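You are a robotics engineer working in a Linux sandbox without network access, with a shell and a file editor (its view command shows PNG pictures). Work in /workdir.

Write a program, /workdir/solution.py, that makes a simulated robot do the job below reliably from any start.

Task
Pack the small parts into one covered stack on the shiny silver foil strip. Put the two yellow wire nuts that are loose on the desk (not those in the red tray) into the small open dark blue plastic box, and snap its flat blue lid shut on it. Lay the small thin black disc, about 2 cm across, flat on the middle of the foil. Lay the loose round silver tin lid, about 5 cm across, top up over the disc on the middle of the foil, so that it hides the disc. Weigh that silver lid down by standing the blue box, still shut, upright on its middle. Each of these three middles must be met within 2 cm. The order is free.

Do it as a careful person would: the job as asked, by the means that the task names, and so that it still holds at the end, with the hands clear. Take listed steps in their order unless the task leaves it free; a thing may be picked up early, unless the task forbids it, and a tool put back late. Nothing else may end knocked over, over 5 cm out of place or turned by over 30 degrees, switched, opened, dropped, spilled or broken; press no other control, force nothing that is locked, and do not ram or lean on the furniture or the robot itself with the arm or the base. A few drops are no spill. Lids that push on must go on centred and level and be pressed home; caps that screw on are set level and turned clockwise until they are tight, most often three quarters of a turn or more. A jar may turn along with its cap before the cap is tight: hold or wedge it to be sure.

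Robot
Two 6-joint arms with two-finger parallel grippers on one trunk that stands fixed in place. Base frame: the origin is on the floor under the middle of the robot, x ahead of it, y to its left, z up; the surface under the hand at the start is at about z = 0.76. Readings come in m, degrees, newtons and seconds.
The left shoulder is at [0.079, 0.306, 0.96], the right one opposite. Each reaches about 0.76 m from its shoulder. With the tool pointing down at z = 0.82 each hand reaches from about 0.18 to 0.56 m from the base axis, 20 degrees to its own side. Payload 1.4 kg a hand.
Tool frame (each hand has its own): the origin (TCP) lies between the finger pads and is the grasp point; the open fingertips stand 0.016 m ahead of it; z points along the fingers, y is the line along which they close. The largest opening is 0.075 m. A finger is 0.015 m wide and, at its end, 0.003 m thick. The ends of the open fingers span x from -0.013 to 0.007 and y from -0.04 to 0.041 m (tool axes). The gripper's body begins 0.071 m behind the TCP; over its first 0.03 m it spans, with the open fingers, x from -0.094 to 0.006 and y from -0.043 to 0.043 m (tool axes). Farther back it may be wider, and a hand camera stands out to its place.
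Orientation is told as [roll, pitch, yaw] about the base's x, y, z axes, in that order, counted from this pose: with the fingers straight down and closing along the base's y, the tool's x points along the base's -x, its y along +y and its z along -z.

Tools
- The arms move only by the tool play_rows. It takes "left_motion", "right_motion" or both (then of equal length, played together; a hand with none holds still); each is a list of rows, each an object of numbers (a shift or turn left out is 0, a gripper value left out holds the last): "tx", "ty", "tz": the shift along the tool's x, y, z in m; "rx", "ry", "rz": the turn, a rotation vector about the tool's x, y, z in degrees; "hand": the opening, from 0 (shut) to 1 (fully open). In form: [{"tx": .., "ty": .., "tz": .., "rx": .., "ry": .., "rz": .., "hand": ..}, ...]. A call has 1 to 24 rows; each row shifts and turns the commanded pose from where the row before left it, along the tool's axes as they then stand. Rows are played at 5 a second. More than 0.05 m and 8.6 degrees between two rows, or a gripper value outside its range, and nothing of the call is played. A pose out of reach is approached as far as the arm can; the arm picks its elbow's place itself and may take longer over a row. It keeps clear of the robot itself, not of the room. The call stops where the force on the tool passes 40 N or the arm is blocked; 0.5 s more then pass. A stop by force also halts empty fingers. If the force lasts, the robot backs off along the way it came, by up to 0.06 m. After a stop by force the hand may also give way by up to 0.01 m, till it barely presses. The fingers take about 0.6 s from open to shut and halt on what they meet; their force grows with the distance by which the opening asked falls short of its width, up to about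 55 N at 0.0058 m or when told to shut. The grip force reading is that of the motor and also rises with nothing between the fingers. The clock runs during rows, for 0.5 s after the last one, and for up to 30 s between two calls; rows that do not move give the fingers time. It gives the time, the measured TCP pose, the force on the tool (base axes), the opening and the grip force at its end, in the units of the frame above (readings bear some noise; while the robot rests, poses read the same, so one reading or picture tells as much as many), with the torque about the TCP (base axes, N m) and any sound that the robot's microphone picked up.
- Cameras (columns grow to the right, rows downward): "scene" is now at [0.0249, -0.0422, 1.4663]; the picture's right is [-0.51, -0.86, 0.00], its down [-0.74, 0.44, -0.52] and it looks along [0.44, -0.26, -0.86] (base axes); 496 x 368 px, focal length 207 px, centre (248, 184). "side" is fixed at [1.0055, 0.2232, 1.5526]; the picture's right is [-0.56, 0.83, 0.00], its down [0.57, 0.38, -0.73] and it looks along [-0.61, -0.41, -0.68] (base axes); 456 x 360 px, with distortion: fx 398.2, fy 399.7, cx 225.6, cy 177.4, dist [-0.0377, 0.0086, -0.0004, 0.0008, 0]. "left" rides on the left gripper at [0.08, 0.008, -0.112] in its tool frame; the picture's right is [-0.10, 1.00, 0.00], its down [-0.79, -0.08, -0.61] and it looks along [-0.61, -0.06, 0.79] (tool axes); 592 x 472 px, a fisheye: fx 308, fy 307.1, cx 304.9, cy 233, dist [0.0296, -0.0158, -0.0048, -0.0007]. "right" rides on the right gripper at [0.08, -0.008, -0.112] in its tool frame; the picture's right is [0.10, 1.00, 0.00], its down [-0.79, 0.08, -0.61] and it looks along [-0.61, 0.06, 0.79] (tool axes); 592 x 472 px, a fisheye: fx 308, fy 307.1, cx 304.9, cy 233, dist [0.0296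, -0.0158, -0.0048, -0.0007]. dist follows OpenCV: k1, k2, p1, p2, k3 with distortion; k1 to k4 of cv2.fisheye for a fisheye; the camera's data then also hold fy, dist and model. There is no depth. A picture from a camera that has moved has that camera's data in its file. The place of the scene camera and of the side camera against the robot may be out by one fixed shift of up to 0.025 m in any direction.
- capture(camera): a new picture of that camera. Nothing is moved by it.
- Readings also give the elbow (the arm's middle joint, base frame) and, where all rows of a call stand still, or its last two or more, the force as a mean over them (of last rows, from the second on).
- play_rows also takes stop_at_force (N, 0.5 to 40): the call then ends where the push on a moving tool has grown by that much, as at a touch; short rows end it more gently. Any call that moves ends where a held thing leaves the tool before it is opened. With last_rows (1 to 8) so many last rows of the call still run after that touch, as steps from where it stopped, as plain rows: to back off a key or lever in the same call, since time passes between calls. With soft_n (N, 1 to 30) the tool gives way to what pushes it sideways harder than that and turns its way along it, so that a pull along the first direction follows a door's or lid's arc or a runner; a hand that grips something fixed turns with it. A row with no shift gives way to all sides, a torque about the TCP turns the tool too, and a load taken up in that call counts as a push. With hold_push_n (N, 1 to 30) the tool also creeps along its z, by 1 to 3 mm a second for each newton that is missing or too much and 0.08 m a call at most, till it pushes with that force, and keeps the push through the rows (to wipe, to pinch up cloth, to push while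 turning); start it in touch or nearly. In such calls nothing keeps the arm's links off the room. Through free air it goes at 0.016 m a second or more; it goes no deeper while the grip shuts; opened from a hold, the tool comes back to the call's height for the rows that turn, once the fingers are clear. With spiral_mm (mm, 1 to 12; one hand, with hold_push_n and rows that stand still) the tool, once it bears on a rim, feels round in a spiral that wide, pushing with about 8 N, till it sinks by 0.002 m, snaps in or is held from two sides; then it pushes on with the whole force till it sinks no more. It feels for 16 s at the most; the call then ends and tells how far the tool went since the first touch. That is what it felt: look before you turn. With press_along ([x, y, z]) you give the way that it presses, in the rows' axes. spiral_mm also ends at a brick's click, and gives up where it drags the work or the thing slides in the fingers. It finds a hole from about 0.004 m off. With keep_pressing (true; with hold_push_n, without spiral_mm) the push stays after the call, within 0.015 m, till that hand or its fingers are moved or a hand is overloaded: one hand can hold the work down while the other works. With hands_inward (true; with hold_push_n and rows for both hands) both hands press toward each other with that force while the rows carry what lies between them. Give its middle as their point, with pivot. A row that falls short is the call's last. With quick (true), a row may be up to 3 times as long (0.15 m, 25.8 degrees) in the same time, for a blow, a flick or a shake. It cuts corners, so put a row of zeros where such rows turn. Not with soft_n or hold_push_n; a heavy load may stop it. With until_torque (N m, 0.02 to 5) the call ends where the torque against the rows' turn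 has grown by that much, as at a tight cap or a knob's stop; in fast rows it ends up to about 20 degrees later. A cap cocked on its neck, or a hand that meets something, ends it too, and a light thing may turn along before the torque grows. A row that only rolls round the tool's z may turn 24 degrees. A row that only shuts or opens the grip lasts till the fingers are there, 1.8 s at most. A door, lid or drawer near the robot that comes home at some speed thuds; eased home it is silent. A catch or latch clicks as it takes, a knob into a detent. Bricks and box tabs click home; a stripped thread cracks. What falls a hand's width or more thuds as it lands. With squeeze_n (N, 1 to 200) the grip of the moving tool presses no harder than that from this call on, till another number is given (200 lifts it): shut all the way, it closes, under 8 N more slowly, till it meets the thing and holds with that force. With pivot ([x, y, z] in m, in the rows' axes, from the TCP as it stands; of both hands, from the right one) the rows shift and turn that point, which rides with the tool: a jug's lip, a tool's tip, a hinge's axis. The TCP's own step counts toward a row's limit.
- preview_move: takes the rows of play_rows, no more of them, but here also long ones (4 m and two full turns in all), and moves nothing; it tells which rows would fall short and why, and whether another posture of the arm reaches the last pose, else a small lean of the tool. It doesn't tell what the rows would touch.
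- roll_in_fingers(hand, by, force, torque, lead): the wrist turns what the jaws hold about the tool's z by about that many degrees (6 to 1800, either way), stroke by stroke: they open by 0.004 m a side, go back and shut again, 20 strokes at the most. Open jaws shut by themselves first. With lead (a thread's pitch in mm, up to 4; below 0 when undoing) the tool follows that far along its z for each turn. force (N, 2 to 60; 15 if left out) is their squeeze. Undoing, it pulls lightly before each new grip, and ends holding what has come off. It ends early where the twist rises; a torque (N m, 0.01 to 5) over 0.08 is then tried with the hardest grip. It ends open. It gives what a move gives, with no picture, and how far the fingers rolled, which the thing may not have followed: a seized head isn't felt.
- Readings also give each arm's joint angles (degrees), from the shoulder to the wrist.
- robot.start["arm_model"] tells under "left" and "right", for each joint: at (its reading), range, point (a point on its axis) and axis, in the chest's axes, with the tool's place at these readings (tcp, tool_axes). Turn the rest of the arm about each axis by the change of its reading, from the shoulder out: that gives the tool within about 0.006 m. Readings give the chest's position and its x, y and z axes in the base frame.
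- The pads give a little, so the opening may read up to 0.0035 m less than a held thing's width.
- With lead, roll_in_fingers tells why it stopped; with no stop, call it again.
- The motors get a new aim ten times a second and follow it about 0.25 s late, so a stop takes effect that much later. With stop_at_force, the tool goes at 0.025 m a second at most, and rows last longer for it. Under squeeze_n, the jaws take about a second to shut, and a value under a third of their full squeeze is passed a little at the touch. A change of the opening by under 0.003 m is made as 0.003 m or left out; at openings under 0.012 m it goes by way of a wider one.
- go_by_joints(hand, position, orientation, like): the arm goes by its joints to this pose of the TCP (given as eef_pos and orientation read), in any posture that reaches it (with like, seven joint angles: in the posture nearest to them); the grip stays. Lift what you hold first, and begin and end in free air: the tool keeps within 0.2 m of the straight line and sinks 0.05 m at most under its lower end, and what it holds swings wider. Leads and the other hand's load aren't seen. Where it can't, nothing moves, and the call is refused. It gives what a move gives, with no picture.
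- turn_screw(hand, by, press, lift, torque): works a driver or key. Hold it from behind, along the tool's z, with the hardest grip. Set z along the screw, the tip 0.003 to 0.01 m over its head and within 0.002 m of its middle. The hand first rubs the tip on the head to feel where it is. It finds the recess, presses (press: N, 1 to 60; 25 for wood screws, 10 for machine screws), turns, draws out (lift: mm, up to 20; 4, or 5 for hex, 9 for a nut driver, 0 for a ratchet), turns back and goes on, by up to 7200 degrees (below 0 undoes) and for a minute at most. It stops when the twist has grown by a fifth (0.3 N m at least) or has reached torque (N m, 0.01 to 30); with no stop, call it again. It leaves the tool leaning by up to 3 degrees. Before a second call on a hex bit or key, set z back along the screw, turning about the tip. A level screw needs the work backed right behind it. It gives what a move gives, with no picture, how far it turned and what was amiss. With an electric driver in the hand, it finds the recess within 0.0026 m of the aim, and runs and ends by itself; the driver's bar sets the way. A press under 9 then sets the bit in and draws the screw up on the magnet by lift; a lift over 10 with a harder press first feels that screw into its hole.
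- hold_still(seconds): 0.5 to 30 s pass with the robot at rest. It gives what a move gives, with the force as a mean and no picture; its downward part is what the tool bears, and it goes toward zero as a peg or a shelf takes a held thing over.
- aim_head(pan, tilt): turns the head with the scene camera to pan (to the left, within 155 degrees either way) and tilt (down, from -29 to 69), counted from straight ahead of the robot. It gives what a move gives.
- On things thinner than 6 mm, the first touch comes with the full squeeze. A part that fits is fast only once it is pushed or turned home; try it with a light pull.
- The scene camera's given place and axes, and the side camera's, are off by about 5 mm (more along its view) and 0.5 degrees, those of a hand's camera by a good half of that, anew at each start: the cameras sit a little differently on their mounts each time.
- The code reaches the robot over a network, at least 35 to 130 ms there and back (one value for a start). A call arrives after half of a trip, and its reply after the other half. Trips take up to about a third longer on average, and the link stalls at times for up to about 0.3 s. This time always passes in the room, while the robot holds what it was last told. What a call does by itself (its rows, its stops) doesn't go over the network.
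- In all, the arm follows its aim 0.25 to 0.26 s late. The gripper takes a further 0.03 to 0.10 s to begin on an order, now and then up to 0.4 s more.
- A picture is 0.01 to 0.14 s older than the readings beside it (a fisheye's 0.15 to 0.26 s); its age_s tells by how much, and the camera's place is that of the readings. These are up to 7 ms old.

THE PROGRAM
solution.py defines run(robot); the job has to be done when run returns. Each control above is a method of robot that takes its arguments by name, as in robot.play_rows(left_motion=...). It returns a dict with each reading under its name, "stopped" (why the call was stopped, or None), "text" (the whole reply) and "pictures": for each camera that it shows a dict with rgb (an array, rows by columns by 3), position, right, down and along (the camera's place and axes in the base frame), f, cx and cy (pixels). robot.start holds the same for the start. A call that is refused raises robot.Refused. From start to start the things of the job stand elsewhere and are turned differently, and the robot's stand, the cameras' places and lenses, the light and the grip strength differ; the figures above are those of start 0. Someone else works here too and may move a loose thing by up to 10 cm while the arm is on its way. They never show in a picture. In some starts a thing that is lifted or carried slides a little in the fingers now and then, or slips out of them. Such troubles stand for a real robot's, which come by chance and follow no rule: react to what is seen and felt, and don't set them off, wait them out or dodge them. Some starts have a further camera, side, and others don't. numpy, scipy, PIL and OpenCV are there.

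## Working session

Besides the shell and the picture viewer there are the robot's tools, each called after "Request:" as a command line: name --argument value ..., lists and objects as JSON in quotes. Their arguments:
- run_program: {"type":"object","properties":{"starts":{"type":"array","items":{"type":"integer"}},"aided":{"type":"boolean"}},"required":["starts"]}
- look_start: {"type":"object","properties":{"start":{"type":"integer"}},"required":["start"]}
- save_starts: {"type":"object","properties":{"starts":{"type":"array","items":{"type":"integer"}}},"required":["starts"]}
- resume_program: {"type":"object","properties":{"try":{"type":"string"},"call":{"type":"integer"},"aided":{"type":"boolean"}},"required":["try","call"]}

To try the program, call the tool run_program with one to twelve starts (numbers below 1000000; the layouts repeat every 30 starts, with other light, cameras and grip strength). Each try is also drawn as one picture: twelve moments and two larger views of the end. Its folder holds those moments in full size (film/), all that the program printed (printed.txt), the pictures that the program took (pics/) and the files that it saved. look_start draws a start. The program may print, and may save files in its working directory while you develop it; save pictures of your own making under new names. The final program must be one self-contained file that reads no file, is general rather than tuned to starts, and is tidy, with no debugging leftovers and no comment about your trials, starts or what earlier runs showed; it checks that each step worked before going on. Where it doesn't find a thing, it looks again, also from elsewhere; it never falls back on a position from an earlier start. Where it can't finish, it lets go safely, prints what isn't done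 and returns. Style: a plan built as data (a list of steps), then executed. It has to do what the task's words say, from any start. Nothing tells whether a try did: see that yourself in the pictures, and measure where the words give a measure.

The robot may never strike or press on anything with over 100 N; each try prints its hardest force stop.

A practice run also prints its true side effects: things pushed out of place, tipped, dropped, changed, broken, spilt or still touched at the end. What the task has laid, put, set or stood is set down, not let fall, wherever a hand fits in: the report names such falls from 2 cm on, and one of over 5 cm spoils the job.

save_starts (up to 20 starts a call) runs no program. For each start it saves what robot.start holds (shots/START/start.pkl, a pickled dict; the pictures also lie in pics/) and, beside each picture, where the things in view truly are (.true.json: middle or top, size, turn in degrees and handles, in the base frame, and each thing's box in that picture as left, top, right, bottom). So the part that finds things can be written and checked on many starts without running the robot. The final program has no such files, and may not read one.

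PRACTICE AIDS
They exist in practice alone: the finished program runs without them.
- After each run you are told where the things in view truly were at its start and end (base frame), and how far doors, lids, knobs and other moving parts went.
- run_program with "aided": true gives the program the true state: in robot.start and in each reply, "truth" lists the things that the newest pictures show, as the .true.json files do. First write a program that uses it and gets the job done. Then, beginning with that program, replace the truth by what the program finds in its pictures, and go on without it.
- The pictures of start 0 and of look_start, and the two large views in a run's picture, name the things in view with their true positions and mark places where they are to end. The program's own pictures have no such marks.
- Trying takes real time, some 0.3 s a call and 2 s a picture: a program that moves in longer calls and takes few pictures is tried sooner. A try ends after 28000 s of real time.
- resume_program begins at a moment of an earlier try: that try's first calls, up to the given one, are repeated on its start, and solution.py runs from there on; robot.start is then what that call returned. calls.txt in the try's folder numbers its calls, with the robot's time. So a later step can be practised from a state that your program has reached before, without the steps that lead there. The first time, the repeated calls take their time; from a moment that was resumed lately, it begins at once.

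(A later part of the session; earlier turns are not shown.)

View /workdir/view/a.png

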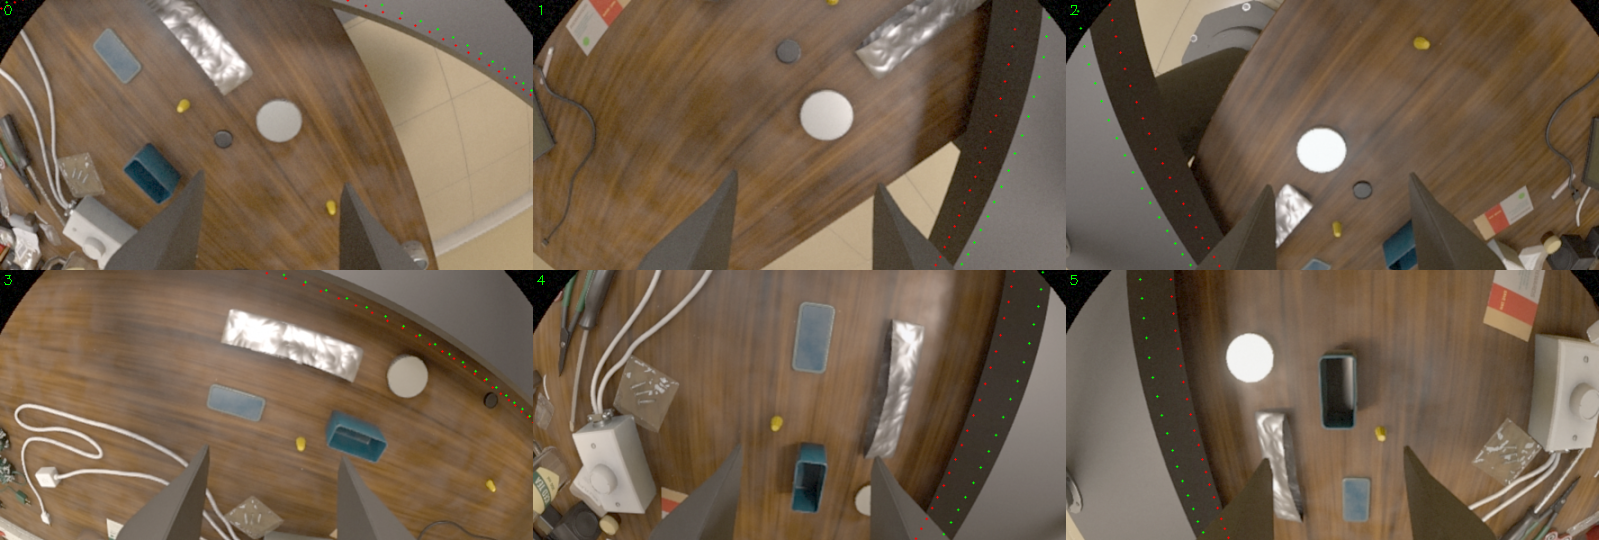

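```bash
cd /workdir; cat mk.sh; ls . src dev runs; cat src/00_head.py src/10_geom.py src/20_arm.py
```

```text
#!/bin/bash
# usage: mk.sh [tail files]
cd /workdir; cat src/*.py > build/lib.py; cat build/lib.py "$@" > solution.py; python3 -m py_compile solution.py && wc -l solution.py
.:
__pycache__
build
dev
mk.sh
pics
runs
shots
solution.py
src
start0
view

dev:
a1.py
ba0.py
cal1.py
cal2.py
cal3.py
cal4.py
cal5.py
cal6.py
cam0.py
camerr.py
col.py
det1.py
det2.py
det3.py
exp2.py
exp3.py
exp4.py
exp5.py
fing.py
fit0.py
fit1.py
free.pkl
kin0.py
lay.py
mont.py
notes.sh
off.py
plate.py
rig1.py
show.py
stiff.py
survey_tail.py

runs:
003_start2
004_start2
005_start2
006_start2
007_start2
008_start2
009_start2
010_start0
010_start1
010_start21
010_start27
010_start29
010_start34
010_start38
010_start7
011_start27

src:
00_head.py
10_geom.py
20_arm.py
30_view.py
40_calib.py
50_things.py
"""Pack two wire nuts into the blue box and stack disc, tin lid and box on the foil."""
import itertools
from dataclasses import dataclass, field

import cv2
import numpy as np
from scipy.optimize import least_squares
from scipy.spatial.transform import Rotation

DESK = 0.76
DEG = np.pi / 180


class Setback(Exception):
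    """An attempt went wrong in a way that another attempt may mend."""


# ---------------------------------------------------------------- geometry

FINGERS_DOWN = np.diag([-1.0, 1.0, -1.0])
TIP = np.array([-0.003, 0.0, 0.016])      # between the fingertips, in the tool's frame


def turn(vector):
    return cv2.Rodrigues(np.asarray(vector, float))[0]


def turn_vector(matrix):
    return Rotation.from_matrix(matrix).as_rotvec()


def frame(axes, origin):
    result = np.eye(4)
    result[:3, :3], result[:3, 3] = axes, origin
    return result


def frame_from_columns(columns, origin):
    u, _, vt = np.linalg.svd(np.array(columns, float).T)
    return frame(u @ vt, origin)


def apply(pose, points):
    return points @ pose[:3, :3].T + pose[:3, 3]


def difference(pose, other):
    """The shift and the turn, both in base axes, that lead from other to pose."""
    return np.r_[pose[:3, 3] - other[:3, 3], turn_vector(pose[:3, :3] @ other[:3, :3].T)]


def wrap(angle, period=2 * np.pi):
    return (angle + period / 2) % period - period / 2


def heading(yaw):
    return np.array([np.cos(yaw), np.sin(yaw)])


def tool_pose(aim):
    """An aim is (x, y, z, yaw, lean): where the fingertips are, how the hand is turned
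    about the vertical, and how far the fingers lean forward about their closing line."""
    axes = turn([0, 0, aim[3]]) @ turn([0, -aim[4], 0]) @ FINGERS_DOWN
    return frame(axes, np.asarray(aim[:3]) - axes @ TIP)


# The hand's shape in the tool's frame. A finger is a wedge; each section gives its z,
# its span along x and its thickness.
FINGER = [(0.016, -0.009, 0.004, 0.003), (0.0, -0.024, 0.005, 0.0055), (-0.024, -0.047, 0.006, 0.0125),
          (-0.044, -0.068, 0.007, 0.024), (-0.06, -0.085, 0.007, 0.028)]
PLATE_EDGE, PLATE_TOP = 0.165, 0.858          # the plate that the arms stand on


def finger_sections(side, opening):
    return np.array([[(x, side * (opening / 2 + out), z) for x in (back, front) for out in (0, thick)]
                     for z, back, front, thick in FINGER])


# ---------------------------------------------------------------- arms

JOINTS = [0, 1, 3, 4, 5, 6]
MAX_OPENING = 0.075
JOINT_STIFFNESS = np.array([80, 80, 80, 10, 10, 10.0])        # N m per radian
JOINT_PLAY = np.array([-0.17, -0.03, 0, -0.02, -0.06, -0.04]) * DEG
JOINT_SAG = np.array([0, 0.9, 0.3, 6.3, 10, 0]) * DEG         # per metre of the hand's lever
HAND_CENTRE = np.array([-0.04, 0, -0.1])
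USUAL_ERRORS = np.r_[np.zeros(10), -0.8 * DEG, np.zeros(7)]
JOINT_TRAIL = np.array([[-0.18, -0.8, -0.28, -0.42, -0.35, -0.3],
                        [0.18, 0.5, 0.5, 0.2, 0.3, 0.3]]) * DEG   # moving down, up


class Arm:
    """One arm, steered in true coordinates.

    `errors` holds what the calibration has found: six joint offsets, then the shift and
    turn of the arm's base, then those of the camera on its mount.
    """

    def __init__(self, robot, side):
        start = robot.start
        model = start["arm_model"][side]
        chest = np.array(start["chest position"])
        self.robot, self.side, self.reply = robot, side, start
        self.sign = 1 if side == "left" else -1
        self.zero = np.radians(model["at"])[JOINTS]
        self.range = np.radians(model["range"])[JOINTS]
        self.points = np.array(model["point"])[JOINTS] + chest
        self.axes = np.array(model["axis"])[JOINTS]
        self.axes /= np.linalg.norm(self.axes, axis=1, keepdims=True)
        self.zero_pose = frame_from_columns(model["tool_axes"], model["tcp"] + chest)
        self.mount = np.linalg.inv(self.zero_pose) @ camera_pose(start["pictures"][side])
        self.errors = USUAL_ERRORS.copy()
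        self.trail = JOINT_TRAIL.copy()
        self.angles = self.zero.copy()
        self.command = self.zero_pose.copy()
        self.aim = self.present_aim()

    # -- kinematics

    def forward(self, angles):
        """The tool's pose at these joint angles, and its Jacobian."""
        pose, axes, points = np.eye(4), [], []
        for axis, point, change in zip(self.axes, self.points, angles - self.zero):
            axes.append(pose[:3, :3] @ axis)
            points.append(apply(pose, point))
            spin = turn(axis * change)
            pose = pose @ frame(spin, point - spin @ point)
        pose = pose @ self.zero_pose
        return pose, np.c_[np.cross(axes, pose[:3, 3] - np.array(points)), axes].T

    def inverse(self, pose, angles):
        """The joint angles near `angles` that give this pose, or None."""
        for _ in range(25):
            reached, jacobian = self.forward(angles)
            error = difference(pose, reached)
            if np.abs(error).max() < 1e-5:
                return angles
            step = np.linalg.solve(jacobian.T @ jacobian + 1e-5 * np.eye(6), jacobian.T @ error)
            angles = angles + step * min(1, 0.5 / np.abs(step).max())
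        return None

    def unread(self, angles, lag):
        """By how much the joints truly stand beyond their readings."""
        pose, jacobian = self.forward(angles)
        lever = jacobian[2] + np.cross(jacobian[3:].T, pose[:3, :3] @ HAND_CENTRE)[:, 2]
        return self.errors[:6] + JOINT_PLAY * np.clip(lag / (0.2 * DEG), -1, 1) - JOINT_SAG * lever

    def true_base(self):
        tilt = turn(self.errors[9:12])
        return frame(tilt, self.points[0] - tilt @ self.points[0] + self.errors[6:9])

    def true_mount(self):
        return self.mount @ frame(turn(self.errors[15:]), self.errors[12:15])

    def true_tool(self, angles, lag):
        return self.true_base() @ self.forward(angles + self.unread(angles, lag))[0]

    def angles_for(self, aim, lag=0.0):
        """The joint readings at which the hand truly stands at this aim, or None."""
        bearing = self.bearing(aim)
        near = np.array([-self.sign * bearing, 0.5, 1.5, 1.0, 1.57, self.sign * (aim[3] - bearing)])
        angles = self.inverse(np.linalg.inv(self.true_base()) @ tool_pose(aim), near)
        return None if angles is None else angles - self.unread(angles - self.errors[:6], lag)

    def bearing(self, place):
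        return np.arctan2(place[1] - self.points[0, 1], place[0] - self.points[0, 0])

    def ease(self, aim):
        """How far, in radians, the joints stay from their limits at this aim."""
        angles = self.angles_for(aim)
        if angles is None:
            return -1.0
        return min((angles - self.range[:, 0]).min(), (self.range[:, 1] - angles).min(),
                   angles[2] - 30 * DEG)

    # -- readings

    def reading(self, name):
        return self.reply[f"{self.side}_{name}"]

    @property
    def width(self):
        return self.reading("gripper_width")

    def read_pose(self):
        axes = Rotation.from_euler("xyz", self.reading("orientation"), degrees=True).as_matrix()
        return frame(axes @ FINGERS_DOWN, self.reading("eef_pos"))

    def lag(self):
        commanded = self.inverse(self.command, self.angles)
        return np.zeros(6) if commanded is None else commanded - self.angles

    def tool(self):
        return self.true_tool(self.angles, self.lag())

    def present_aim(self):
        pose = self.tool()
        tip = apply(pose, TIP)
        yaw = np.arctan2(-pose[0, 1], pose[1, 1])
        yaw = self.bearing(tip) + wrap(yaw - self.bearing(tip))
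        return np.r_[tip, yaw, np.arctan2(pose[:2, 2] @ heading(yaw), -pose[2, 2])]

    def note(self, reply):
        self.reply = reply
        guess = np.radians(self.reading("joint angles"))[JOINTS]
        angles = self.inverse(self.read_pose(), guess)
        self.angles = guess if angles is None else angles

    # -- moves

    def rows_through(self, poses):
        rows = []
        for before, after in zip([self.command] + poses, poses):
            step = np.linalg.inv(before) @ after
            values = np.r_[step[:3, 3], turn_vector(step[:3, :3]) / DEG]
            rows.append(dict(zip(("tx", "ty", "tz", "rx", "ry", "rz"), map(float, values))))
        return rows

    def play(self, poses):
        for first in range(0, len(poses), 24):
            part = poses[first:first + 24]
            self.note(self.robot.play_rows(**{self.side + "_motion": self.rows_through(part)}))
            self.command = part[-1]
            if self.reply["stopped"] or "out of reach" in self.reply["text"]:
                raise Setback(f"the {self.side} arm was stopped")

    def move(self, *aims, pace=0.03):
        """Go through these aims in straight lines, leading each joint by what it trails."""
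        path = []
        for start, end in zip((self.aim,) + aims, aims):
            change = np.asarray(end) - start
            count = int(max(np.linalg.norm(change[:3]) / pace, np.linalg.norm(change[3:]) / (6 * DEG))) + 1
            path += [start + change * (i + 1) / count for i in range(count)]
        angles, lag, poses = self.angles, self.lag(), []
        for aim in path:
            wanted = self.angles_for(aim, lag)
            if wanted is None:
                raise Setback(f"the {self.side} arm cannot follow the way")
            way = wanted - angles
            trail = np.where(way > 0, self.trail[1], self.trail[0])
            lag = lag + (trail - lag) * np.tanh(np.abs(way) / (0.15 * DEG))
            angles = self.angles_for(aim, lag)
            poses.append(self.forward(angles + lag)[0])
        self.aim = np.array(aims[-1], float)
        self.play(poses)

    def rest(self, seconds=0.5):
        self.note(self.robot.hold_still(seconds=seconds))

    def grip(self, opening, **options):
        row = {"hand": float(np.clip(opening / MAX_OPENING, 0, 1))}
        self.note(self.robot.play_rows(**{self.side + "_motion": [row]}, **options))


def camera_pose(picture):
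    return frame_from_columns([picture[k] for k in ("right", "down", "along")], picture["position"])
```

```bash
cd /workdir; cat src/30_view.py src/40_calib.py
```

```text
# ---------------------------------------------------------------- pictures

CELL = 0.001                                   # the desk is mapped in cells of this size
MAP_ORIGIN = np.array([0.12, -0.52])
MAP_SHAPE = (560, 1200)


def cell_places(step):
    """The middles of the map's blocks of step by step cells."""
    i, j = np.mgrid[:MAP_SHAPE[0] // step, :MAP_SHAPE[1] // step]
    return MAP_ORIGIN + CELL * (np.stack([i, j], -1) * step + (step - 1) / 2)


def at_height(places, z):
    places = np.asarray(places, float)
    return np.concatenate([places, np.full(places.shape[:-1] + (1,), z)], -1)


def blur(image, sigma):
    return cv2.GaussianBlur(image, (0, 0), sigma)


def sample(image, pixels, interpolation=cv2.INTER_LINEAR):
    """The image's values at a two-dimensional array of pixels; zero outside it."""
    return cv2.remap(image, np.ascontiguousarray(pixels, np.float32), None, interpolation)


def disk(radius):
    return cv2.getStructuringElement(cv2.MORPH_ELLIPSE, (2 * radius + 1, 2 * radius + 1))


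class View:
    """A picture from a hand camera, with the pose that the calibration gives it."""

    def __init__(self, arm, picture):
        self.arm, self.rgb, self.opening = arm, picture["rgb"], arm.width
        self.focal = np.array([picture["f"], picture["fy"]])
        self.centre = np.array([picture["cx"], picture["cy"]])
        self.lens = np.r_[picture["dist"][::-1], 1]
        self.angles = arm.inverse(camera_pose(picture) @ np.linalg.inv(arm.mount), arm.angles)
        self.lag = arm.lag()
        self.slack = np.zeros(6)               # what the arm's calibration leaves unexplained
        self.update_pose()
        self.hidden = self.mask_robot()
        self.sort_colours()
        self.grain = self.bare = None

    def update_pose(self):
        arm = self.arm
        pose = arm.true_tool(self.angles, self.lag) @ arm.true_mount()
        self.pose = frame(turn(self.slack[3:]) @ pose[:3, :3], pose[:3, 3] + self.slack[:3])

    def tool(self):
        return self.pose @ np.linalg.inv(self.arm.true_mount())

    def sensitivity(self):
        """How the camera's pose changes with each of the arm's errors."""
        tool, jacobian = self.arm.forward(self.angles + self.arm.errors[:6])
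        jacobian[:3] += np.cross(jacobian[3:].T, tool[:3, :3] @ self.arm.mount[:3, 3]).T
        by_base = np.eye(6)
        by_base[:3, 3:] = np.cross(np.eye(3), self.pose[:3, 3] - self.arm.points[0]).T
        return np.c_[jacobian, by_base, np.kron(np.eye(2), self.pose[:3, :3])]

    def project(self, points):
        local = (points - self.pose[:3, 3]) @ self.pose[:3, :3]
        radius = np.hypot(local[..., 0], local[..., 1]) + 1e-12
        angle = np.minimum(np.arctan2(radius, local[..., 2]), 1.4)
        scale = angle * np.polyval(self.lens, angle ** 2) / radius
        return self.centre + self.focal * scale[..., None] * local[..., :2]

    def on_plane(self, pixels, z):
        """Where the rays through these pixels meet the level plane at height z."""
        flat = (pixels - self.centre) / self.focal
        radius = np.linalg.norm(flat, axis=-1, keepdims=True) + 1e-12
        angle = radius
        for _ in range(6):
            angle = radius / np.polyval(self.lens, angle ** 2)
        rays = np.concatenate([flat * np.sin(angle) / radius, np.cos(angle)], -1) @ self.pose[:3, :3].T
        return self.pose[:3, 3] + rays * (z - self.pose[2, 3]) / np.minimum(rays[..., 2:], -1e-3)

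    def paint(self, mask, points):
        cv2.fillConvexPoly(mask, cv2.convexHull(self.project(points).round().astype(np.int32)), 1)

    def mask_hand(self):
        """The pixels that the hand covers or that lie outside the lens's circle."""
        pixels = np.mgrid[:self.rgb.shape[0], :self.rgb.shape[1]][::-1].transpose(1, 2, 0)
        mask = (np.linalg.norm((pixels - self.centre) / self.focal, axis=-1) > 0.98).astype(np.uint8)
        tool = self.tool()
        for side in (-1, 1):
            finger = finger_sections(side, self.opening)
            for pair in zip(finger, finger[1:]):
                self.paint(mask, apply(tool, np.concatenate(pair)))
        mask[int(self.project(apply(tool, np.array([0.007, 0, -0.058])))[1]):] = 1
        return cv2.dilate(mask, disk(2))

    def mask_robot(self):
        height, width = self.rgb.shape[:2]
        pixels = np.mgrid[2:height:4, 2:width:4][::-1].transpose(1, 2, 0)
        plate = [self.on_plane(pixels, z)[..., 0] < PLATE_EDGE for z in (PLATE_TOP, PLATE_TOP - 0.04)]
        plate = (plate[0] & (self.pose[2, 3] > PLATE_TOP) | plate[1]).astype(np.uint8)
        return self.mask_hand() | cv2.resize(plate, (width, height), interpolation=cv2.INTER_NEAREST)

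    def sort_colours(self):
        """Sort the pixels by colour, taking the hand as grey and the wood nearby as the ground."""
        smooth = blur(self.rgb.astype(np.float32), 1.0)
        grey = np.median(smooth[-90:-30, 200:400], axis=(0, 1)) + 2
        self.colour = smooth * (grey[1] / grey)
        red, green, blue = np.log((smooth + 2) * (grey[1] / grey)).transpose(2, 0, 1)
        warm, yellow = 1.5 * red - green - 0.5 * blue, green - blue
        seen = self.hidden == 0
        brown = seen & (warm > 0.25) & (red - green > 0.12) & (red - green < 0.7)

        def nearby(values):
            small = [cv2.resize(np.float32(image), None, fx=0.125, fy=0.125, interpolation=cv2.INTER_AREA)
                     for image in (values * brown, brown)]
            total, share = (blur(image, 3) + 0.05 * blur(image, 12) + 1e-4 * image.mean() for image in small)
            return cv2.resize(total / (share + 1e-9), values.shape[::-1])

        warmth, lightness = warm / np.maximum(nearby(warm), 0.3), green - nearby(green)
        plain = seen & (warmth < 0.55)
        self.masks = {
            "yellow": seen & (yellow - nearby(yellow) > 0.4) & (lightness > 0.25) & (red - green > -0.1),
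            "blue": seen & (warm < -0.15) & (red - green < -0.08) & (green < np.log(235)),
            "dark": plain & (lightness < 0.3),
            "light": plain & (lightness > 0.55) & (red - green > -0.22),
            "plain": plain,
        }
        self.wood = (seen & ~plain & (red - green > 0.1) & (lightness < 0.8) & ~self.masks["yellow"]).astype(np.uint8)
        self.ground = seen & (~plain | (red - blue > 0.3))

    def lay_flat(self):
        """Spread the grain of the desk, as this picture shows it, over the map."""
        places = cell_places(4)
        pixels = cv2.resize(self.project(at_height(places, DESK)).astype(np.float32), MAP_SHAPE[::-1])
        steep = np.linalg.norm(places - self.pose[:2, 3], axis=-1) < 1.3 * (self.pose[2, 3] - DESK)
        bare = sample(cv2.erode(self.wood, disk(3), borderValue=0), pixels, cv2.INTER_NEAREST)
        bare = (bare * np.kron(steep, np.ones((4, 4), np.uint8))).astype(np.float32)
        shade = sample(np.log(self.rgb.sum(2, dtype=np.float32) + 20), pixels, cv2.INTER_CUBIC) * bare
        fine, coarse = (blur(shade, s) / (blur(bare, s) + 1e-4) for s in (1.0, 4.0))
        self.grain, self.bare = (fine - coarse) * bare, bare.astype(np.uint8)


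# ---------------------------------------------------------------- calibration

ERROR_SPREAD = np.r_[np.array([1, 0.7, 0.7, 3, 2.5, 3]) * DEG,
                     [0.005] * 3, np.array([0.3, 0.3, 0.1]) * DEG, [0.0025] * 3, [0.3 * DEG] * 3]
SLACK_SPREAD = np.r_[[0.0004] * 3, [0.08 * DEG] * 3]
PATCH = 18                                     # half the side of a patch of grain, in cells


@dataclass
class Link:
    """Patches of grain that two views share: their rays, and the weights of their misfit."""
    views: tuple
    rays: tuple
    weights: np.ndarray


def correlation_peak(scores):
    """The place of the best score from the middle, to a fraction of a cell, and its weight."""
    i, j = np.unravel_index(scores.argmax(), scores.shape)
    if scores[i, j] < 0.6 or not (0 < i < len(scores) - 1 and 0 < j < len(scores) - 1):
        return None
    near = scores[i - 1:i + 2, j - 1:j + 2].astype(float)
    slope = np.array([near[2, 1] - near[0, 1], near[1, 2] - near[1, 0]]) / 2
    mixed = (near[2, 2] + near[0, 0] - near[2, 0] - near[0, 2]) / 4
    bend = -np.array([[near[2, 1] + near[0, 1] - 2 * near[1, 1], mixed],
                      [mixed, near[1, 2] + near[1, 0] - 2 * near[1, 1]]])
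    if np.linalg.eigvalsh(bend)[0] < 5e-4:
        return None
    shift = np.array([i, j]) - len(scores) // 2 + np.linalg.solve(bend, slope)
    return shift, np.linalg.cholesky(bend / (1.03 - near[1, 1])).T


def link_views(first, second, reach):
    """Find the patches of one view in the other, up to `reach` cells from where expected."""
    outer = PATCH + reach
    shared = cv2.blur((first.bare * second.bare).astype(np.float32), (2 * PATCH, 2 * PATCH))
    places, shifts, weights = [], [], []
    for i, j in itertools.product(*(range(outer, size - outer, 26) for size in MAP_SHAPE)):
        if shared[i, j] > 0.9:
            peak = correlation_peak(cv2.matchTemplate(
                second.grain[i - outer:i + outer + 1, j - outer:j + outer + 1],
                first.grain[i - PATCH:i + PATCH + 1, j - PATCH:j + PATCH + 1], cv2.TM_CCOEFF_NORMED))
            if peak:
                places.append(MAP_ORIGIN + CELL * np.array([i, j]))
                shifts.append(CELL * peak[0])
                weights.append(3 * peak[1] / CELL)
    if len(places) < 4:
        return None
    ends = np.array(places), np.array(places) + shifts
    rays = tuple(apply(np.linalg.inv(view.pose), at_height(end, DESK)) for view, end in zip((first, second), ends))
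    return Link((first, second), rays, np.array(weights))


def ray_feet(view, rays):
    """Where these rays of a view meet the desk."""
    rays = rays @ view.pose[:3, :3].T
    return view.pose[:2, 3] + rays[:, :2] * (DESK - view.pose[2, 3]) / rays[:, 2:]


def foot_slopes(view, feet):
    """How the feet of a view's rays move with a shift and a turn of its camera."""
    rays = at_height(feet, DESK) - view.pose[:3, 3]
    by_shift = np.tile(np.eye(2, 3), (len(rays), 1, 1))
    by_shift[:, :, 2] = -rays[:, :2] / rays[:, 2:]
    return np.concatenate([by_shift, np.cross(rays[:, None], by_shift)], 2)


class Calibration:
    """Finds the arms' errors by making the desk's grain agree in all their pictures."""

    def __init__(self, arms):
        self.arms, self.views, self.links = arms, [], []

    def partners(self, view, among, count):
        overlap = [int((view.bare[::8, ::8] & other.bare[::8, ::8]).sum()) for other in among]
        return [among[i] for i in np.argsort(overlap)[::-1][:count]]

    def connect(self, view, partners, reach):
        self.links = [link for link in self.links if link.views[0] is not view]
        self.links += filter(None, (link_views(view, other, reach) for other in partners))

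    def solve(self, tolerances=(2, 1, 1)):
        """Robust least squares; each round forgives misfits up to its tolerance."""
        shared = 18 * len(self.arms)
        slots = {view: np.arange(6) + 6 * n for n, view in enumerate(self.views)}
        spread = np.r_[np.tile(ERROR_SPREAD, len(self.arms)), np.tile(SLACK_SPREAD, len(self.views))]
        for tolerance in tolerances:
            normal, slope = np.zeros((6 * len(slots),) * 2), np.zeros(6 * len(slots))
            for link in self.links:
                one, two = map(ray_feet, link.views, link.rays)
                by_one, by_two = (foot_slopes(view, (one + two) / 2) for view in link.views)
                misfit = np.einsum("nij,nj->ni", link.weights, one - two)
                trust = 1 / np.sqrt(tolerance ** 2 + (misfit ** 2).sum(1, keepdims=True))
                rows = (link.weights @ np.concatenate([by_one, -by_two], 2) * trust[..., None]).reshape(-1, 12)
                where = np.concatenate([slots[view] for view in link.views])
                normal[np.ix_(where, where)] += rows.T @ rows
                slope[where] += rows.T @ (misfit * trust).ravel()
            chain = np.eye(len(slope), len(spread), shared)
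            for view in self.views:
                first = 18 * self.arms.index(view.arm)
                chain[slots[view], first:first + 18] = view.sensitivity()
            values = np.concatenate([arm.errors - USUAL_ERRORS for arm in self.arms] + [v.slack for v in self.views])
            values -= np.linalg.solve(chain.T @ normal @ chain + np.diag(spread ** -2.0),
                                      chain.T @ slope + values / spread ** 2)
            for n, arm in enumerate(self.arms):
                arm.errors = values[18 * n:18 * n + 18] + USUAL_ERRORS
            for view in self.views:
                view.slack = values[shared + slots[view]]
                view.update_pose()

    def add(self, view):
        """Take in a picture of an arm that is calibrated already."""
        view.lay_flat()
        self.connect(view, self.partners(view, self.views, 3), 5)
        self.views.append(view)
        self.solve()

    def begin_arm(self, views):
        """Calibrate one arm from its first pictures, taking them in one after the other."""
        self.views += views
        for count, view in enumerate(views[1:], 1):
            for stale in views[:count + 1] if count < 5 else [view]:
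                stale.update_pose()
                stale.lay_flat()
            self.connect(view, self.partners(view, views[:count], 3), 14)
            self.solve((30, 15, 8, 4, 2, 1))
        self.relink(views, 6, (4, 2, 1))

    def mosaic(self, arm):
        views = [view for view in self.views if view.arm is arm]
        for view in views:
            view.lay_flat()
        return sum(view.grain for view in views) / np.maximum(sum(view.bare for view in views), 1)

    def join_arms(self):
        """Bring the second arm's map of the grain into register with the first one's."""
        fixed, loose = (np.clip(self.mosaic(arm), -0.05, 0.05).astype(np.float32) for arm in self.arms)
        arm, margin, options = self.arms[1], 70, []
        pivot = (arm.points[0, :2] + arm.errors[6:8] - MAP_ORIGIN) / CELL
        padded = cv2.copyMakeBorder(fixed, *[margin] * 4, cv2.BORDER_CONSTANT)
        for angle in np.arange(-8, 8.1, 0.5):
            turned = cv2.warpAffine(loose, cv2.getRotationMatrix2D(pivot[::-1], angle, 1), MAP_SHAPE[::-1])
            scores = cv2.matchTemplate(padded, turned, cv2.TM_CCORR)
            options.append((scores.max(), angle, np.unravel_index(scores.argmax(), scores.shape)))
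        _, angle, place = max(options)
        arm.errors[0] += angle * DEG * np.sign(arm.axes[0, 2])
        arm.errors[6:8] += (np.array(place) - margin) * CELL
        for view in self.views:
            view.update_pose()
        self.options=options
        self.relink(self.views, 8, (8, 4, 2, 1))
        self.relink(self.views, 4, (2, 1, 1))

    def relink(self, views, reach, tolerances):
        for view in views:
            view.lay_flat()
        for view in views:
            partners = []
            for arm in self.arms:
                partners += self.partners(view, [v for v in views if v.arm is arm and v is not view], 2)
            self.connect(view, partners, reach)
        self.solve(tolerances)
```

```bash
cd /workdir; cat src/50_things.py; cat dev/off.py dev/cal1.py dev/det2.py dev/survey_tail.py
```

```text
# ---------------------------------------------------------------- finding things

def ring(length, width, corner, z):
    """A rectangle with round corners at height z; its long side lies along x."""
    angles = (np.arange(4)[:, None] + np.linspace(0, 1, 7)).ravel() * np.pi / 2
    signs = np.repeat([(1, 1), (-1, 1), (-1, -1), (1, -1)], 7, axis=0)
    return at_height(signs * [length / 2 - corner, width / 2 - corner] + corner * heading(angles).T, z)


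def circle(diameter, z):
    return ring(diameter, diameter, diameter / 2, z)


@dataclass(eq=False)
class Shape:
    """What a thing looks like. Its origin is the middle of its underside."""
    rings: list            # the outline of these is sought in pictures
    colours: tuple         # the pixel masks that it shows in
    contrast: tuple        # a sum of red, green and blue that is greater on it than around it
    round: bool = False
    slop: float = 0.0      # how far its real outline may stray from the drawn one, in m

    def __post_init__(self):
        self.points = np.concatenate(self.rings)
        self.length, self.width = np.ptp(self.points[:, :2], axis=0)
        self.height = self.points[:, 2].max()


BLUISH, YELLOWISH = (-1, 0.3, 0.7), (0, 1, -1)
NUT = Shape([circle(0.011, 0), circle(0.0075, 0.016), circle(0.005, 0.018)], ("yellow",), YELLOWISH, round=True)
FALLEN_NUT = Shape([(part[:, [2, 1, 0]] - [0.009, 0, 0]) @ turn([0, -6 * DEG, 0]) + [0, 0, 0.0046]
                    for part in NUT.rings], ("yellow",), YELLOWISH)
OPEN_BOX = Shape([ring(0.064, 0.030, 0.002, z) for z in (0, 0.042)], ("blue", "plain"), BLUISH)
BOX_LID = Shape([ring(0.066, 0.032, 0.005, z) for z in (0, 0.006)], ("blue", "plain"), BLUISH)
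SHUT_BOX = Shape(OPEN_BOX.rings + [part + [0, 0, 0.042] for part in BOX_LID.rings], ("blue", "plain"), BLUISH)
DISC = Shape([circle(0.022, z) for z in (0, 0.006)], ("dark",), (-1.1, 0, 0.8), round=True)
TIN_LID = Shape([circle(0.051, 0.010)], ("light",), (0, 0, 1), round=True)
FOIL = Shape([ring(0.147, 0.038, 0.002, 0.007)], ("plain",), (-0.8, 0.2, 1), slop=0.003)


def standing(x, y, yaw=0.0, z=DESK):
    return frame(turn([0, 0, yaw]), [x, y, z])


def yaw_of(pose):
    return np.arctan2(pose[1, 0], pose[0, 0])


def outline(shape, pose, eye, count=72):
    """Points of the shape, in its own frame, spread evenly along its outline as seen from eye."""
    rays = apply(pose, shape.points) - eye
    flat = rays[:, :2] / np.maximum(-rays[:, 2:], 1e-3)
    hull = cv2.convexHull(flat.astype(np.float32), returnPoints=False)[:, 0]
    hull = np.r_[hull, hull[0]]
    run = np.r_[0, np.cumsum(np.linalg.norm(np.diff(flat[hull], axis=0), axis=1))]
    steps = np.linspace(0, run[-1], count, endpoint=False)
    return np.stack([np.interp(steps, run, column) for column in shape.points[hull].T], 1)


def shown(mask, pixels):
    """Which of these pixels lie in the picture and outside the mask."""
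    return sample(1 - mask, pixels[None], cv2.INTER_NEAREST)[0] > 0


@dataclass(eq=False)
class Sighting:
    shape: Shape
    pose: np.ndarray
    view: View
    score: float           # from 0 to 1: how well the picture bears it out


def find_edges(view, shape, pose, reach):
    """The outline's points, their outward directions in the picture, the pixels of the edges
    found within `reach` pixels of them, and how clear these edges are."""
    points = outline(shape, pose, view.pose[:3, 3])
    pixels = view.project(apply(pose, points))
    along = np.roll(pixels, -1, 0) - np.roll(pixels, 1, 0)
    outward = along[:, ::-1] * [1, -1] / np.linalg.norm(along, axis=1, keepdims=True)
    outward *= np.sign((outward * (pixels - pixels.mean(0))).sum())
    offsets = np.arange(-reach - 1, reach + 1.1, 0.5)
    lines = sample(view.colour, pixels[:, None] + offsets[:, None] * outward[:, None])
    signal = lines @ shape.contrast
    fall = signal[:, :-4] - signal[:, 4:]
    best = (fall * np.exp(-0.5 * (offsets[2:-2] / reach) ** 2))[:, 1:-1].argmax(1) + 1
    before, peak, after = (fall[np.arange(len(fall)), best + i] for i in (-1, 0, 1))
    offset = offsets[best + 2] + np.clip(0.25 * (after - before) / np.maximum(2 * peak - before - after, 1e-6), -0.5, 0.5)
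    clear = np.clip(peak / (0.15 * lines.mean((1, 2)) + 1), 0, 1)
    return points, outward, pixels + offset[:, None] * outward, clear, shown(view.hidden, pixels)


def fit(view, shape, start, spread=None, axes=np.eye(3)):
    """Move the shape from `start` until its outline lies on the picture's edges. `spread` says
    how far it may shift along and turn about `axes`; by default it slides on its support."""
    if spread is None:
        spread = [0.02, 0.02, 0, 0, 0, 0 if shape.round else 0.5]
    spread = np.asarray(spread)
    scale = view.focal[0] / np.linalg.norm(start[:3, 3] - view.pose[:3, 3])
    tolerance = 0.6 + scale * shape.slop

    def posed(change):
        change = change * spread
        return frame(turn(axes @ change[3:]) @ start[:3, :3], start[:3, 3] + axes @ change[:3])

    change = np.zeros(6)
    for reach in (max(4, round(0.005 * scale)), 4, 3, 2.5, 2.5):
        points, outward, edges, clear, free = find_edges(view, shape, posed(change), reach + round(tolerance))
        misses = [((view.project(apply(posed(change + step), points)) - edges) * outward).sum(1)
                  for step in np.r_[np.zeros((1, 6)), 1e-4 * np.eye(6)]]
        miss, slopes = misses[0], (np.array(misses[1:]) - misses[0]).T / 1e-4
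        weights = free * clear ** 2 / (max(tolerance, reach - 2.5) ** 2 + miss ** 2)
        change -= np.linalg.solve(slopes.T * weights @ slopes + np.eye(6), slopes.T @ (weights * miss) + change)
    pose = posed(change)
    pixels = view.project(apply(pose, points))
    inside = np.concatenate([pixels.mean(0) + part * (pixels - pixels.mean(0)) for part in (0.25, 0.5, 0.75)])
    inside = inside[shown(view.hidden, inside)]
    if free.mean() < 0.6 or not len(inside):
        return Sighting(shape, pose, view, 0.0)
    edged = (clear * np.exp(-0.5 * (miss / (tolerance + 0.6)) ** 2))[free].mean()
    filled = 1 - np.mean([shown(view.masks[name].astype(np.uint8), inside).mean() for name in shape.colours])
    return Sighting(shape, pose, view, edged * filled * np.sqrt(free.mean()))


def patch_moments(polygon):
    """The middle and the covariance of a polygon's area."""
    m = cv2.moments((polygon[:, :2] * 1000).astype(np.float32))
    area = max(m["m00"], 1e-9)
    return (np.array([m["m10"], m["m01"]]) / area / 1000,
            np.array([[m["mu20"], m["mu11"]], [m["mu11"], m["mu02"]]]) / area / 1e6)


def candidates(view, shape, z=DESK):
    """Poses at which the shape would cover a patch of its colour."""
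    eye, level = view.pose[:3, 3], z + shape.height / 2

    def drawn(pose):
        points = apply(pose, outline(shape, pose, eye, 32))
        return patch_moments(eye + (points - eye) * (level - eye[2]) / (points[:, 2:] - eye[2]))

    for name in shape.colours:
        mask = cv2.morphologyEx(view.masks[name].astype(np.uint8), cv2.MORPH_OPEN, disk(1))
        mask = cv2.morphologyEx(cv2.morphologyEx(mask, cv2.MORPH_CLOSE, disk(2)), cv2.MORPH_OPEN, disk(2))
        for contour in cv2.findContours(mask, cv2.RETR_LIST, cv2.CHAIN_APPROX_NONE)[0]:
            middle, cover = patch_moments(view.on_plane(contour[:, 0], level))
            if len(contour) < 12 or np.linalg.norm(middle - eye[:2]) > 1.6 * (eye[2] - z):
                continue
            if not 0.2 < np.trace(cover) / np.trace(drawn(standing(*middle, 0, z))[1]) < 3:
                continue
            options = []
            for yaw in [0] if shape.round else np.arange(0, 360 if shape is FALLEN_NUT else 180, 10) * DEG:
                centre, spread = drawn(standing(*middle, yaw, z))
                options.append((np.linalg.norm(spread - cover) / np.linalg.norm(spread), yaw, 2 * middle - centre))
            mismatch, yaw, place = min(options, key=lambda option: option[0])
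            if mismatch < 0.65:
                yield standing(*place, yaw, z)


def apart(pose, other):
    return np.linalg.norm(pose[:2, 3] - other[:2, 3])


def sightings(view, shape, z=DESK):
    """What the view shows of this shape, the most convincing first."""
    found = []
    for sighting in sorted((fit(view, shape, pose) for pose in candidates(view, shape, z)), key=lambda s: -s.score):
        if all(apart(sighting.pose, other.pose) > shape.width / 2 for other in found):
            found.append(sighting)
    return found

import sys,pickle,types,time
sys.path.insert(0,'/workdir/build');sys.path.insert(0,'/workdir/dev')
from lib import *
from mont import mont
np.set_printoptions(precision=2,suppress=True,linewidth=200)
def load(run):
    start,log,_=pickle.load(open(run+'/log.pkl','rb'))
    rb=types.SimpleNamespace(start=start);arms={s:Arm(rb,s) for s in('right','left')};V=[];T={}
    for e in log:
        a=arms[e['side']];a.angles=e['angles'];a.command=a.forward(e['angles']+e['lag'])[0]
        a.reply=dict(a.reply,**{a.side+'_gripper_width':e['width']});V.append(View(a,e['pic']))
        for t in e['truth'] or []: T[(t['name'],tuple(np.round(t['centre'],2)))]=t
    return list(arms.values()),V,list(T.values())
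def stats(c):
    out=[]
    for l in c.links:
        a,b=map(ray_feet,l.views,l.rays);out.append(np.linalg.norm(np.einsum('nij,nj->ni',l.weights,a-b),axis=1))
    cross=sum(len(o) for o,l in zip(out,c.links) if l.views[0].arm is not l.views[1].arm)
    o=np.concatenate(out);return len(o),cross,round(float(np.median(o)),2),round(float((o>3).mean()),2)
def loadcal(run):
    arms,V,T=load(run);E,S=pickle.load(open(run+'/cal.pkl','rb'))
    for a,e in zip(arms,E): a.errors=e
    for v,s in zip(V,S): v.slack=s;v.update_pose()
    return arms,V,T
def gam(rgb,g=0.7): return (255*(rgb[...,::-1]/255.)**g).astype('uint8')
from off import *
for st in sys.argv[1:]:
    arms,V,T=load(f'runs/010_start{st}');c=Calibration(arms);t=time.time()
    for a in arms:
        W=[v for v in V if v.arm is a];W=[W[i] for i in (3,2,1,4,5,7,6,8,9,0,10,11)]
        c.begin_arm(W);print(st,stats(c),end='')
    c.join_arms();o=np.array([o[0] for o in c.options]);print('  peak',o.max()/np.median(o))
    for a in arms: print('  ',a.errors[:6]/DEG,a.errors[6:9]*1e3,a.errors[9:11]/DEG,a.errors[12:15]*1e3,a.errors[15:]/DEG)
    S=np.array([v.slack for v in V]);print('  ',stats(c),S.std(0)[:3]*1e3,S.std(0)[3:]/DEG,round(time.time()-t,1))
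    pickle.dump(([a.errors for a in arms],[v.slack for v in V]),open(f'runs/010_start{st}/cal.pkl','wb'))
from off import *
SH={'yellow wire nut':NUT,'blue pill box':OPEN_BOX,'blue pill box lid':BOX_LID,'wide screw tin lid':TIN_LID,'lens cap':DISC}
GA={0:[-5.36,.22,.29],1:[15.3,1.8,-.55],7:[-3.86,-2.47,-.89],21:[.32,-3.33,-.35],29:[1.23,2.33,-.06],38:[.05,7.65,1.18]}
def mine(st,t):
    g=GA[st];p=(np.array(t['centre'][:2])-[.3,0]-np.array(g[:2])/1e3)@turn([0,0,g[2]*DEG])[:2,:2]+[.3,0]
    return standing(*p,(t.get('yaw',0)-g[2])*DEG)
if __name__=='__main__':
  rows={k:[] for k in SH};ims=[]
  for st in GA:
    arms,V,T=loadcal(f'runs/010_start{st}')
    for v in V: v.hidden=v.mask_robot();v.sort_colours()
    for t in T:
        if t['name'] not in SH: continue
        sh=SH[t['name']];P=mine(st,t);n=0
        for v in V:
            eye=v.pose[:3,3];d=P[:3,3]-eye;ang=np.arctan2(np.hypot(*d[:2]),-d[2])/DEG
            if ang>45: continue
            pts,out,edges,clear,free=find_edges(v,sh,P,4);u=v.project(apply(P,pts));sc=v.focal[0]/np.linalg.norm(d)
            if free.mean()<0.95: continue
            miss=((edges-u)*out).sum(1)/sc*1e3;W=apply(P,pts)-P[:3,3];far=(W[:,:2]@d[:2])/np.hypot(*d[:2])/np.hypot(W[:,0],W[:,1])
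            rows[t['name']]+=list(np.c_[pts[:,2]/sh.height,far,miss,clear,0*far+ang])
            if t['name'] in('blue pill box','blue pill box lid','wide screw tin lid') and np.linalg.norm(d)<0.3 and n<2 and st in(1,29,38):
                n+=1;c=u.mean(0);k=140/(np.ptp(u,axis=0).max()*0.6)
                im=cv2.warpAffine(gam(v.rgb,0.6),np.array([[k,0,140-k*c[0]],[0,k,140-k*c[1]]]),(280,280),flags=cv2.INTER_CUBIC)
                for p,e in zip(u,edges): cv2.circle(im,tuple(((p-c)*k+140).round().astype(int)),1,(0,255,0),-1);cv2.circle(im,tuple(((e-c)*k+140).round().astype(int)),1,(0,0,255),-1)
                ims.append(im)
  for k,R in rows.items():
    R=np.array(R);print(k)
    for lab,m in[('bottom near',(R[:,0]<0.1)&(R[:,1]<-0.3)),('bottom side',(R[:,0]<0.1)&(R[:,1]>-0.3)),('mid',(R[:,0]>0.1)&(R[:,0]<0.85)),('top near',(R[:,0]>0.85)&(R[:,1]<-0.5)),('top side',(R[:,0]>0.85)&(abs(R[:,1])<0.5)),('top far',(R[:,0]>0.85)&(R[:,1]>0.5))]:
        if m.sum()>30: print('   ',lab.ljust(12),*[f"{np.median(R[m&a,2]):5.2f} ±{np.subtract(*np.percentile(R[m&a,2],[84,16]))/2:.2f} c{R[m&a,3].mean():.2f} |" for a in (R[:,4]<22,(R[:,4]>22)&(R[:,4]<34),R[:,4]>34) if (m&a).sum()>5])
  mont(ims[:18],'view/a.png',6,1)

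import pickle
SURVEY = [(0.28, 0.22, 0.95, 0, 0), (0.34, 0.17, 0.95, 0, 0), (0.27, 0.12, 0.90, 0, 0), (0.27, 0.03, 0.93, 10, 0),
          (0.37, -0.02, 0.92, 35, 12), (0.31, 0.02, 0.89, 90, 0), (0.33, 0.12, 0.89, -50, 0), (0.42, 0.12, 0.93, 10, 15),
          (0.30, 0.20, 0.88, 0, -15), (0.33, 0.30, 0.90, 80, 0), (0.30, 0.36, 0.93, -20, 0)]
def run(robot):
    arms={s:Arm(robot,s) for s in('left','right')};log=[];lags=[]
    def shot(a,pic,truth):
        log.append(dict(side=a.side,pic=pic,lag=a.lag(),angles=a.angles.copy(),width=a.width,truth=truth,aim=a.aim.copy()))
    for a in arms.values(): shot(a,robot.start['pictures'][a.side],robot.start.get('truth'))
    for s in('right','left'):
        a=arms[s]
        for x,y,z,yaw,lean in SURVEY:
            aim=np.array([x,y*a.sign,z,-a.sign*yaw*DEG,lean*DEG]);q0=a.angles.copy()
            e=a.ease(aim)
            if e<2*DEG: print('skip',s,aim,e);continue
            a.move(aim);l0=a.lag();a.rest();r=robot.capture(camera=s);shot(a,r['pictures'][s],r.get('truth'))
            lags.append((s,a.angles-q0,l0,a.lag(),a.present_aim()-aim,e))
        a.move(np.array([0.27,a.sign*0.40,0.98,0,0]))
    pickle.dump((robot.start,log,lags),open('log.pkl','wb'))
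```

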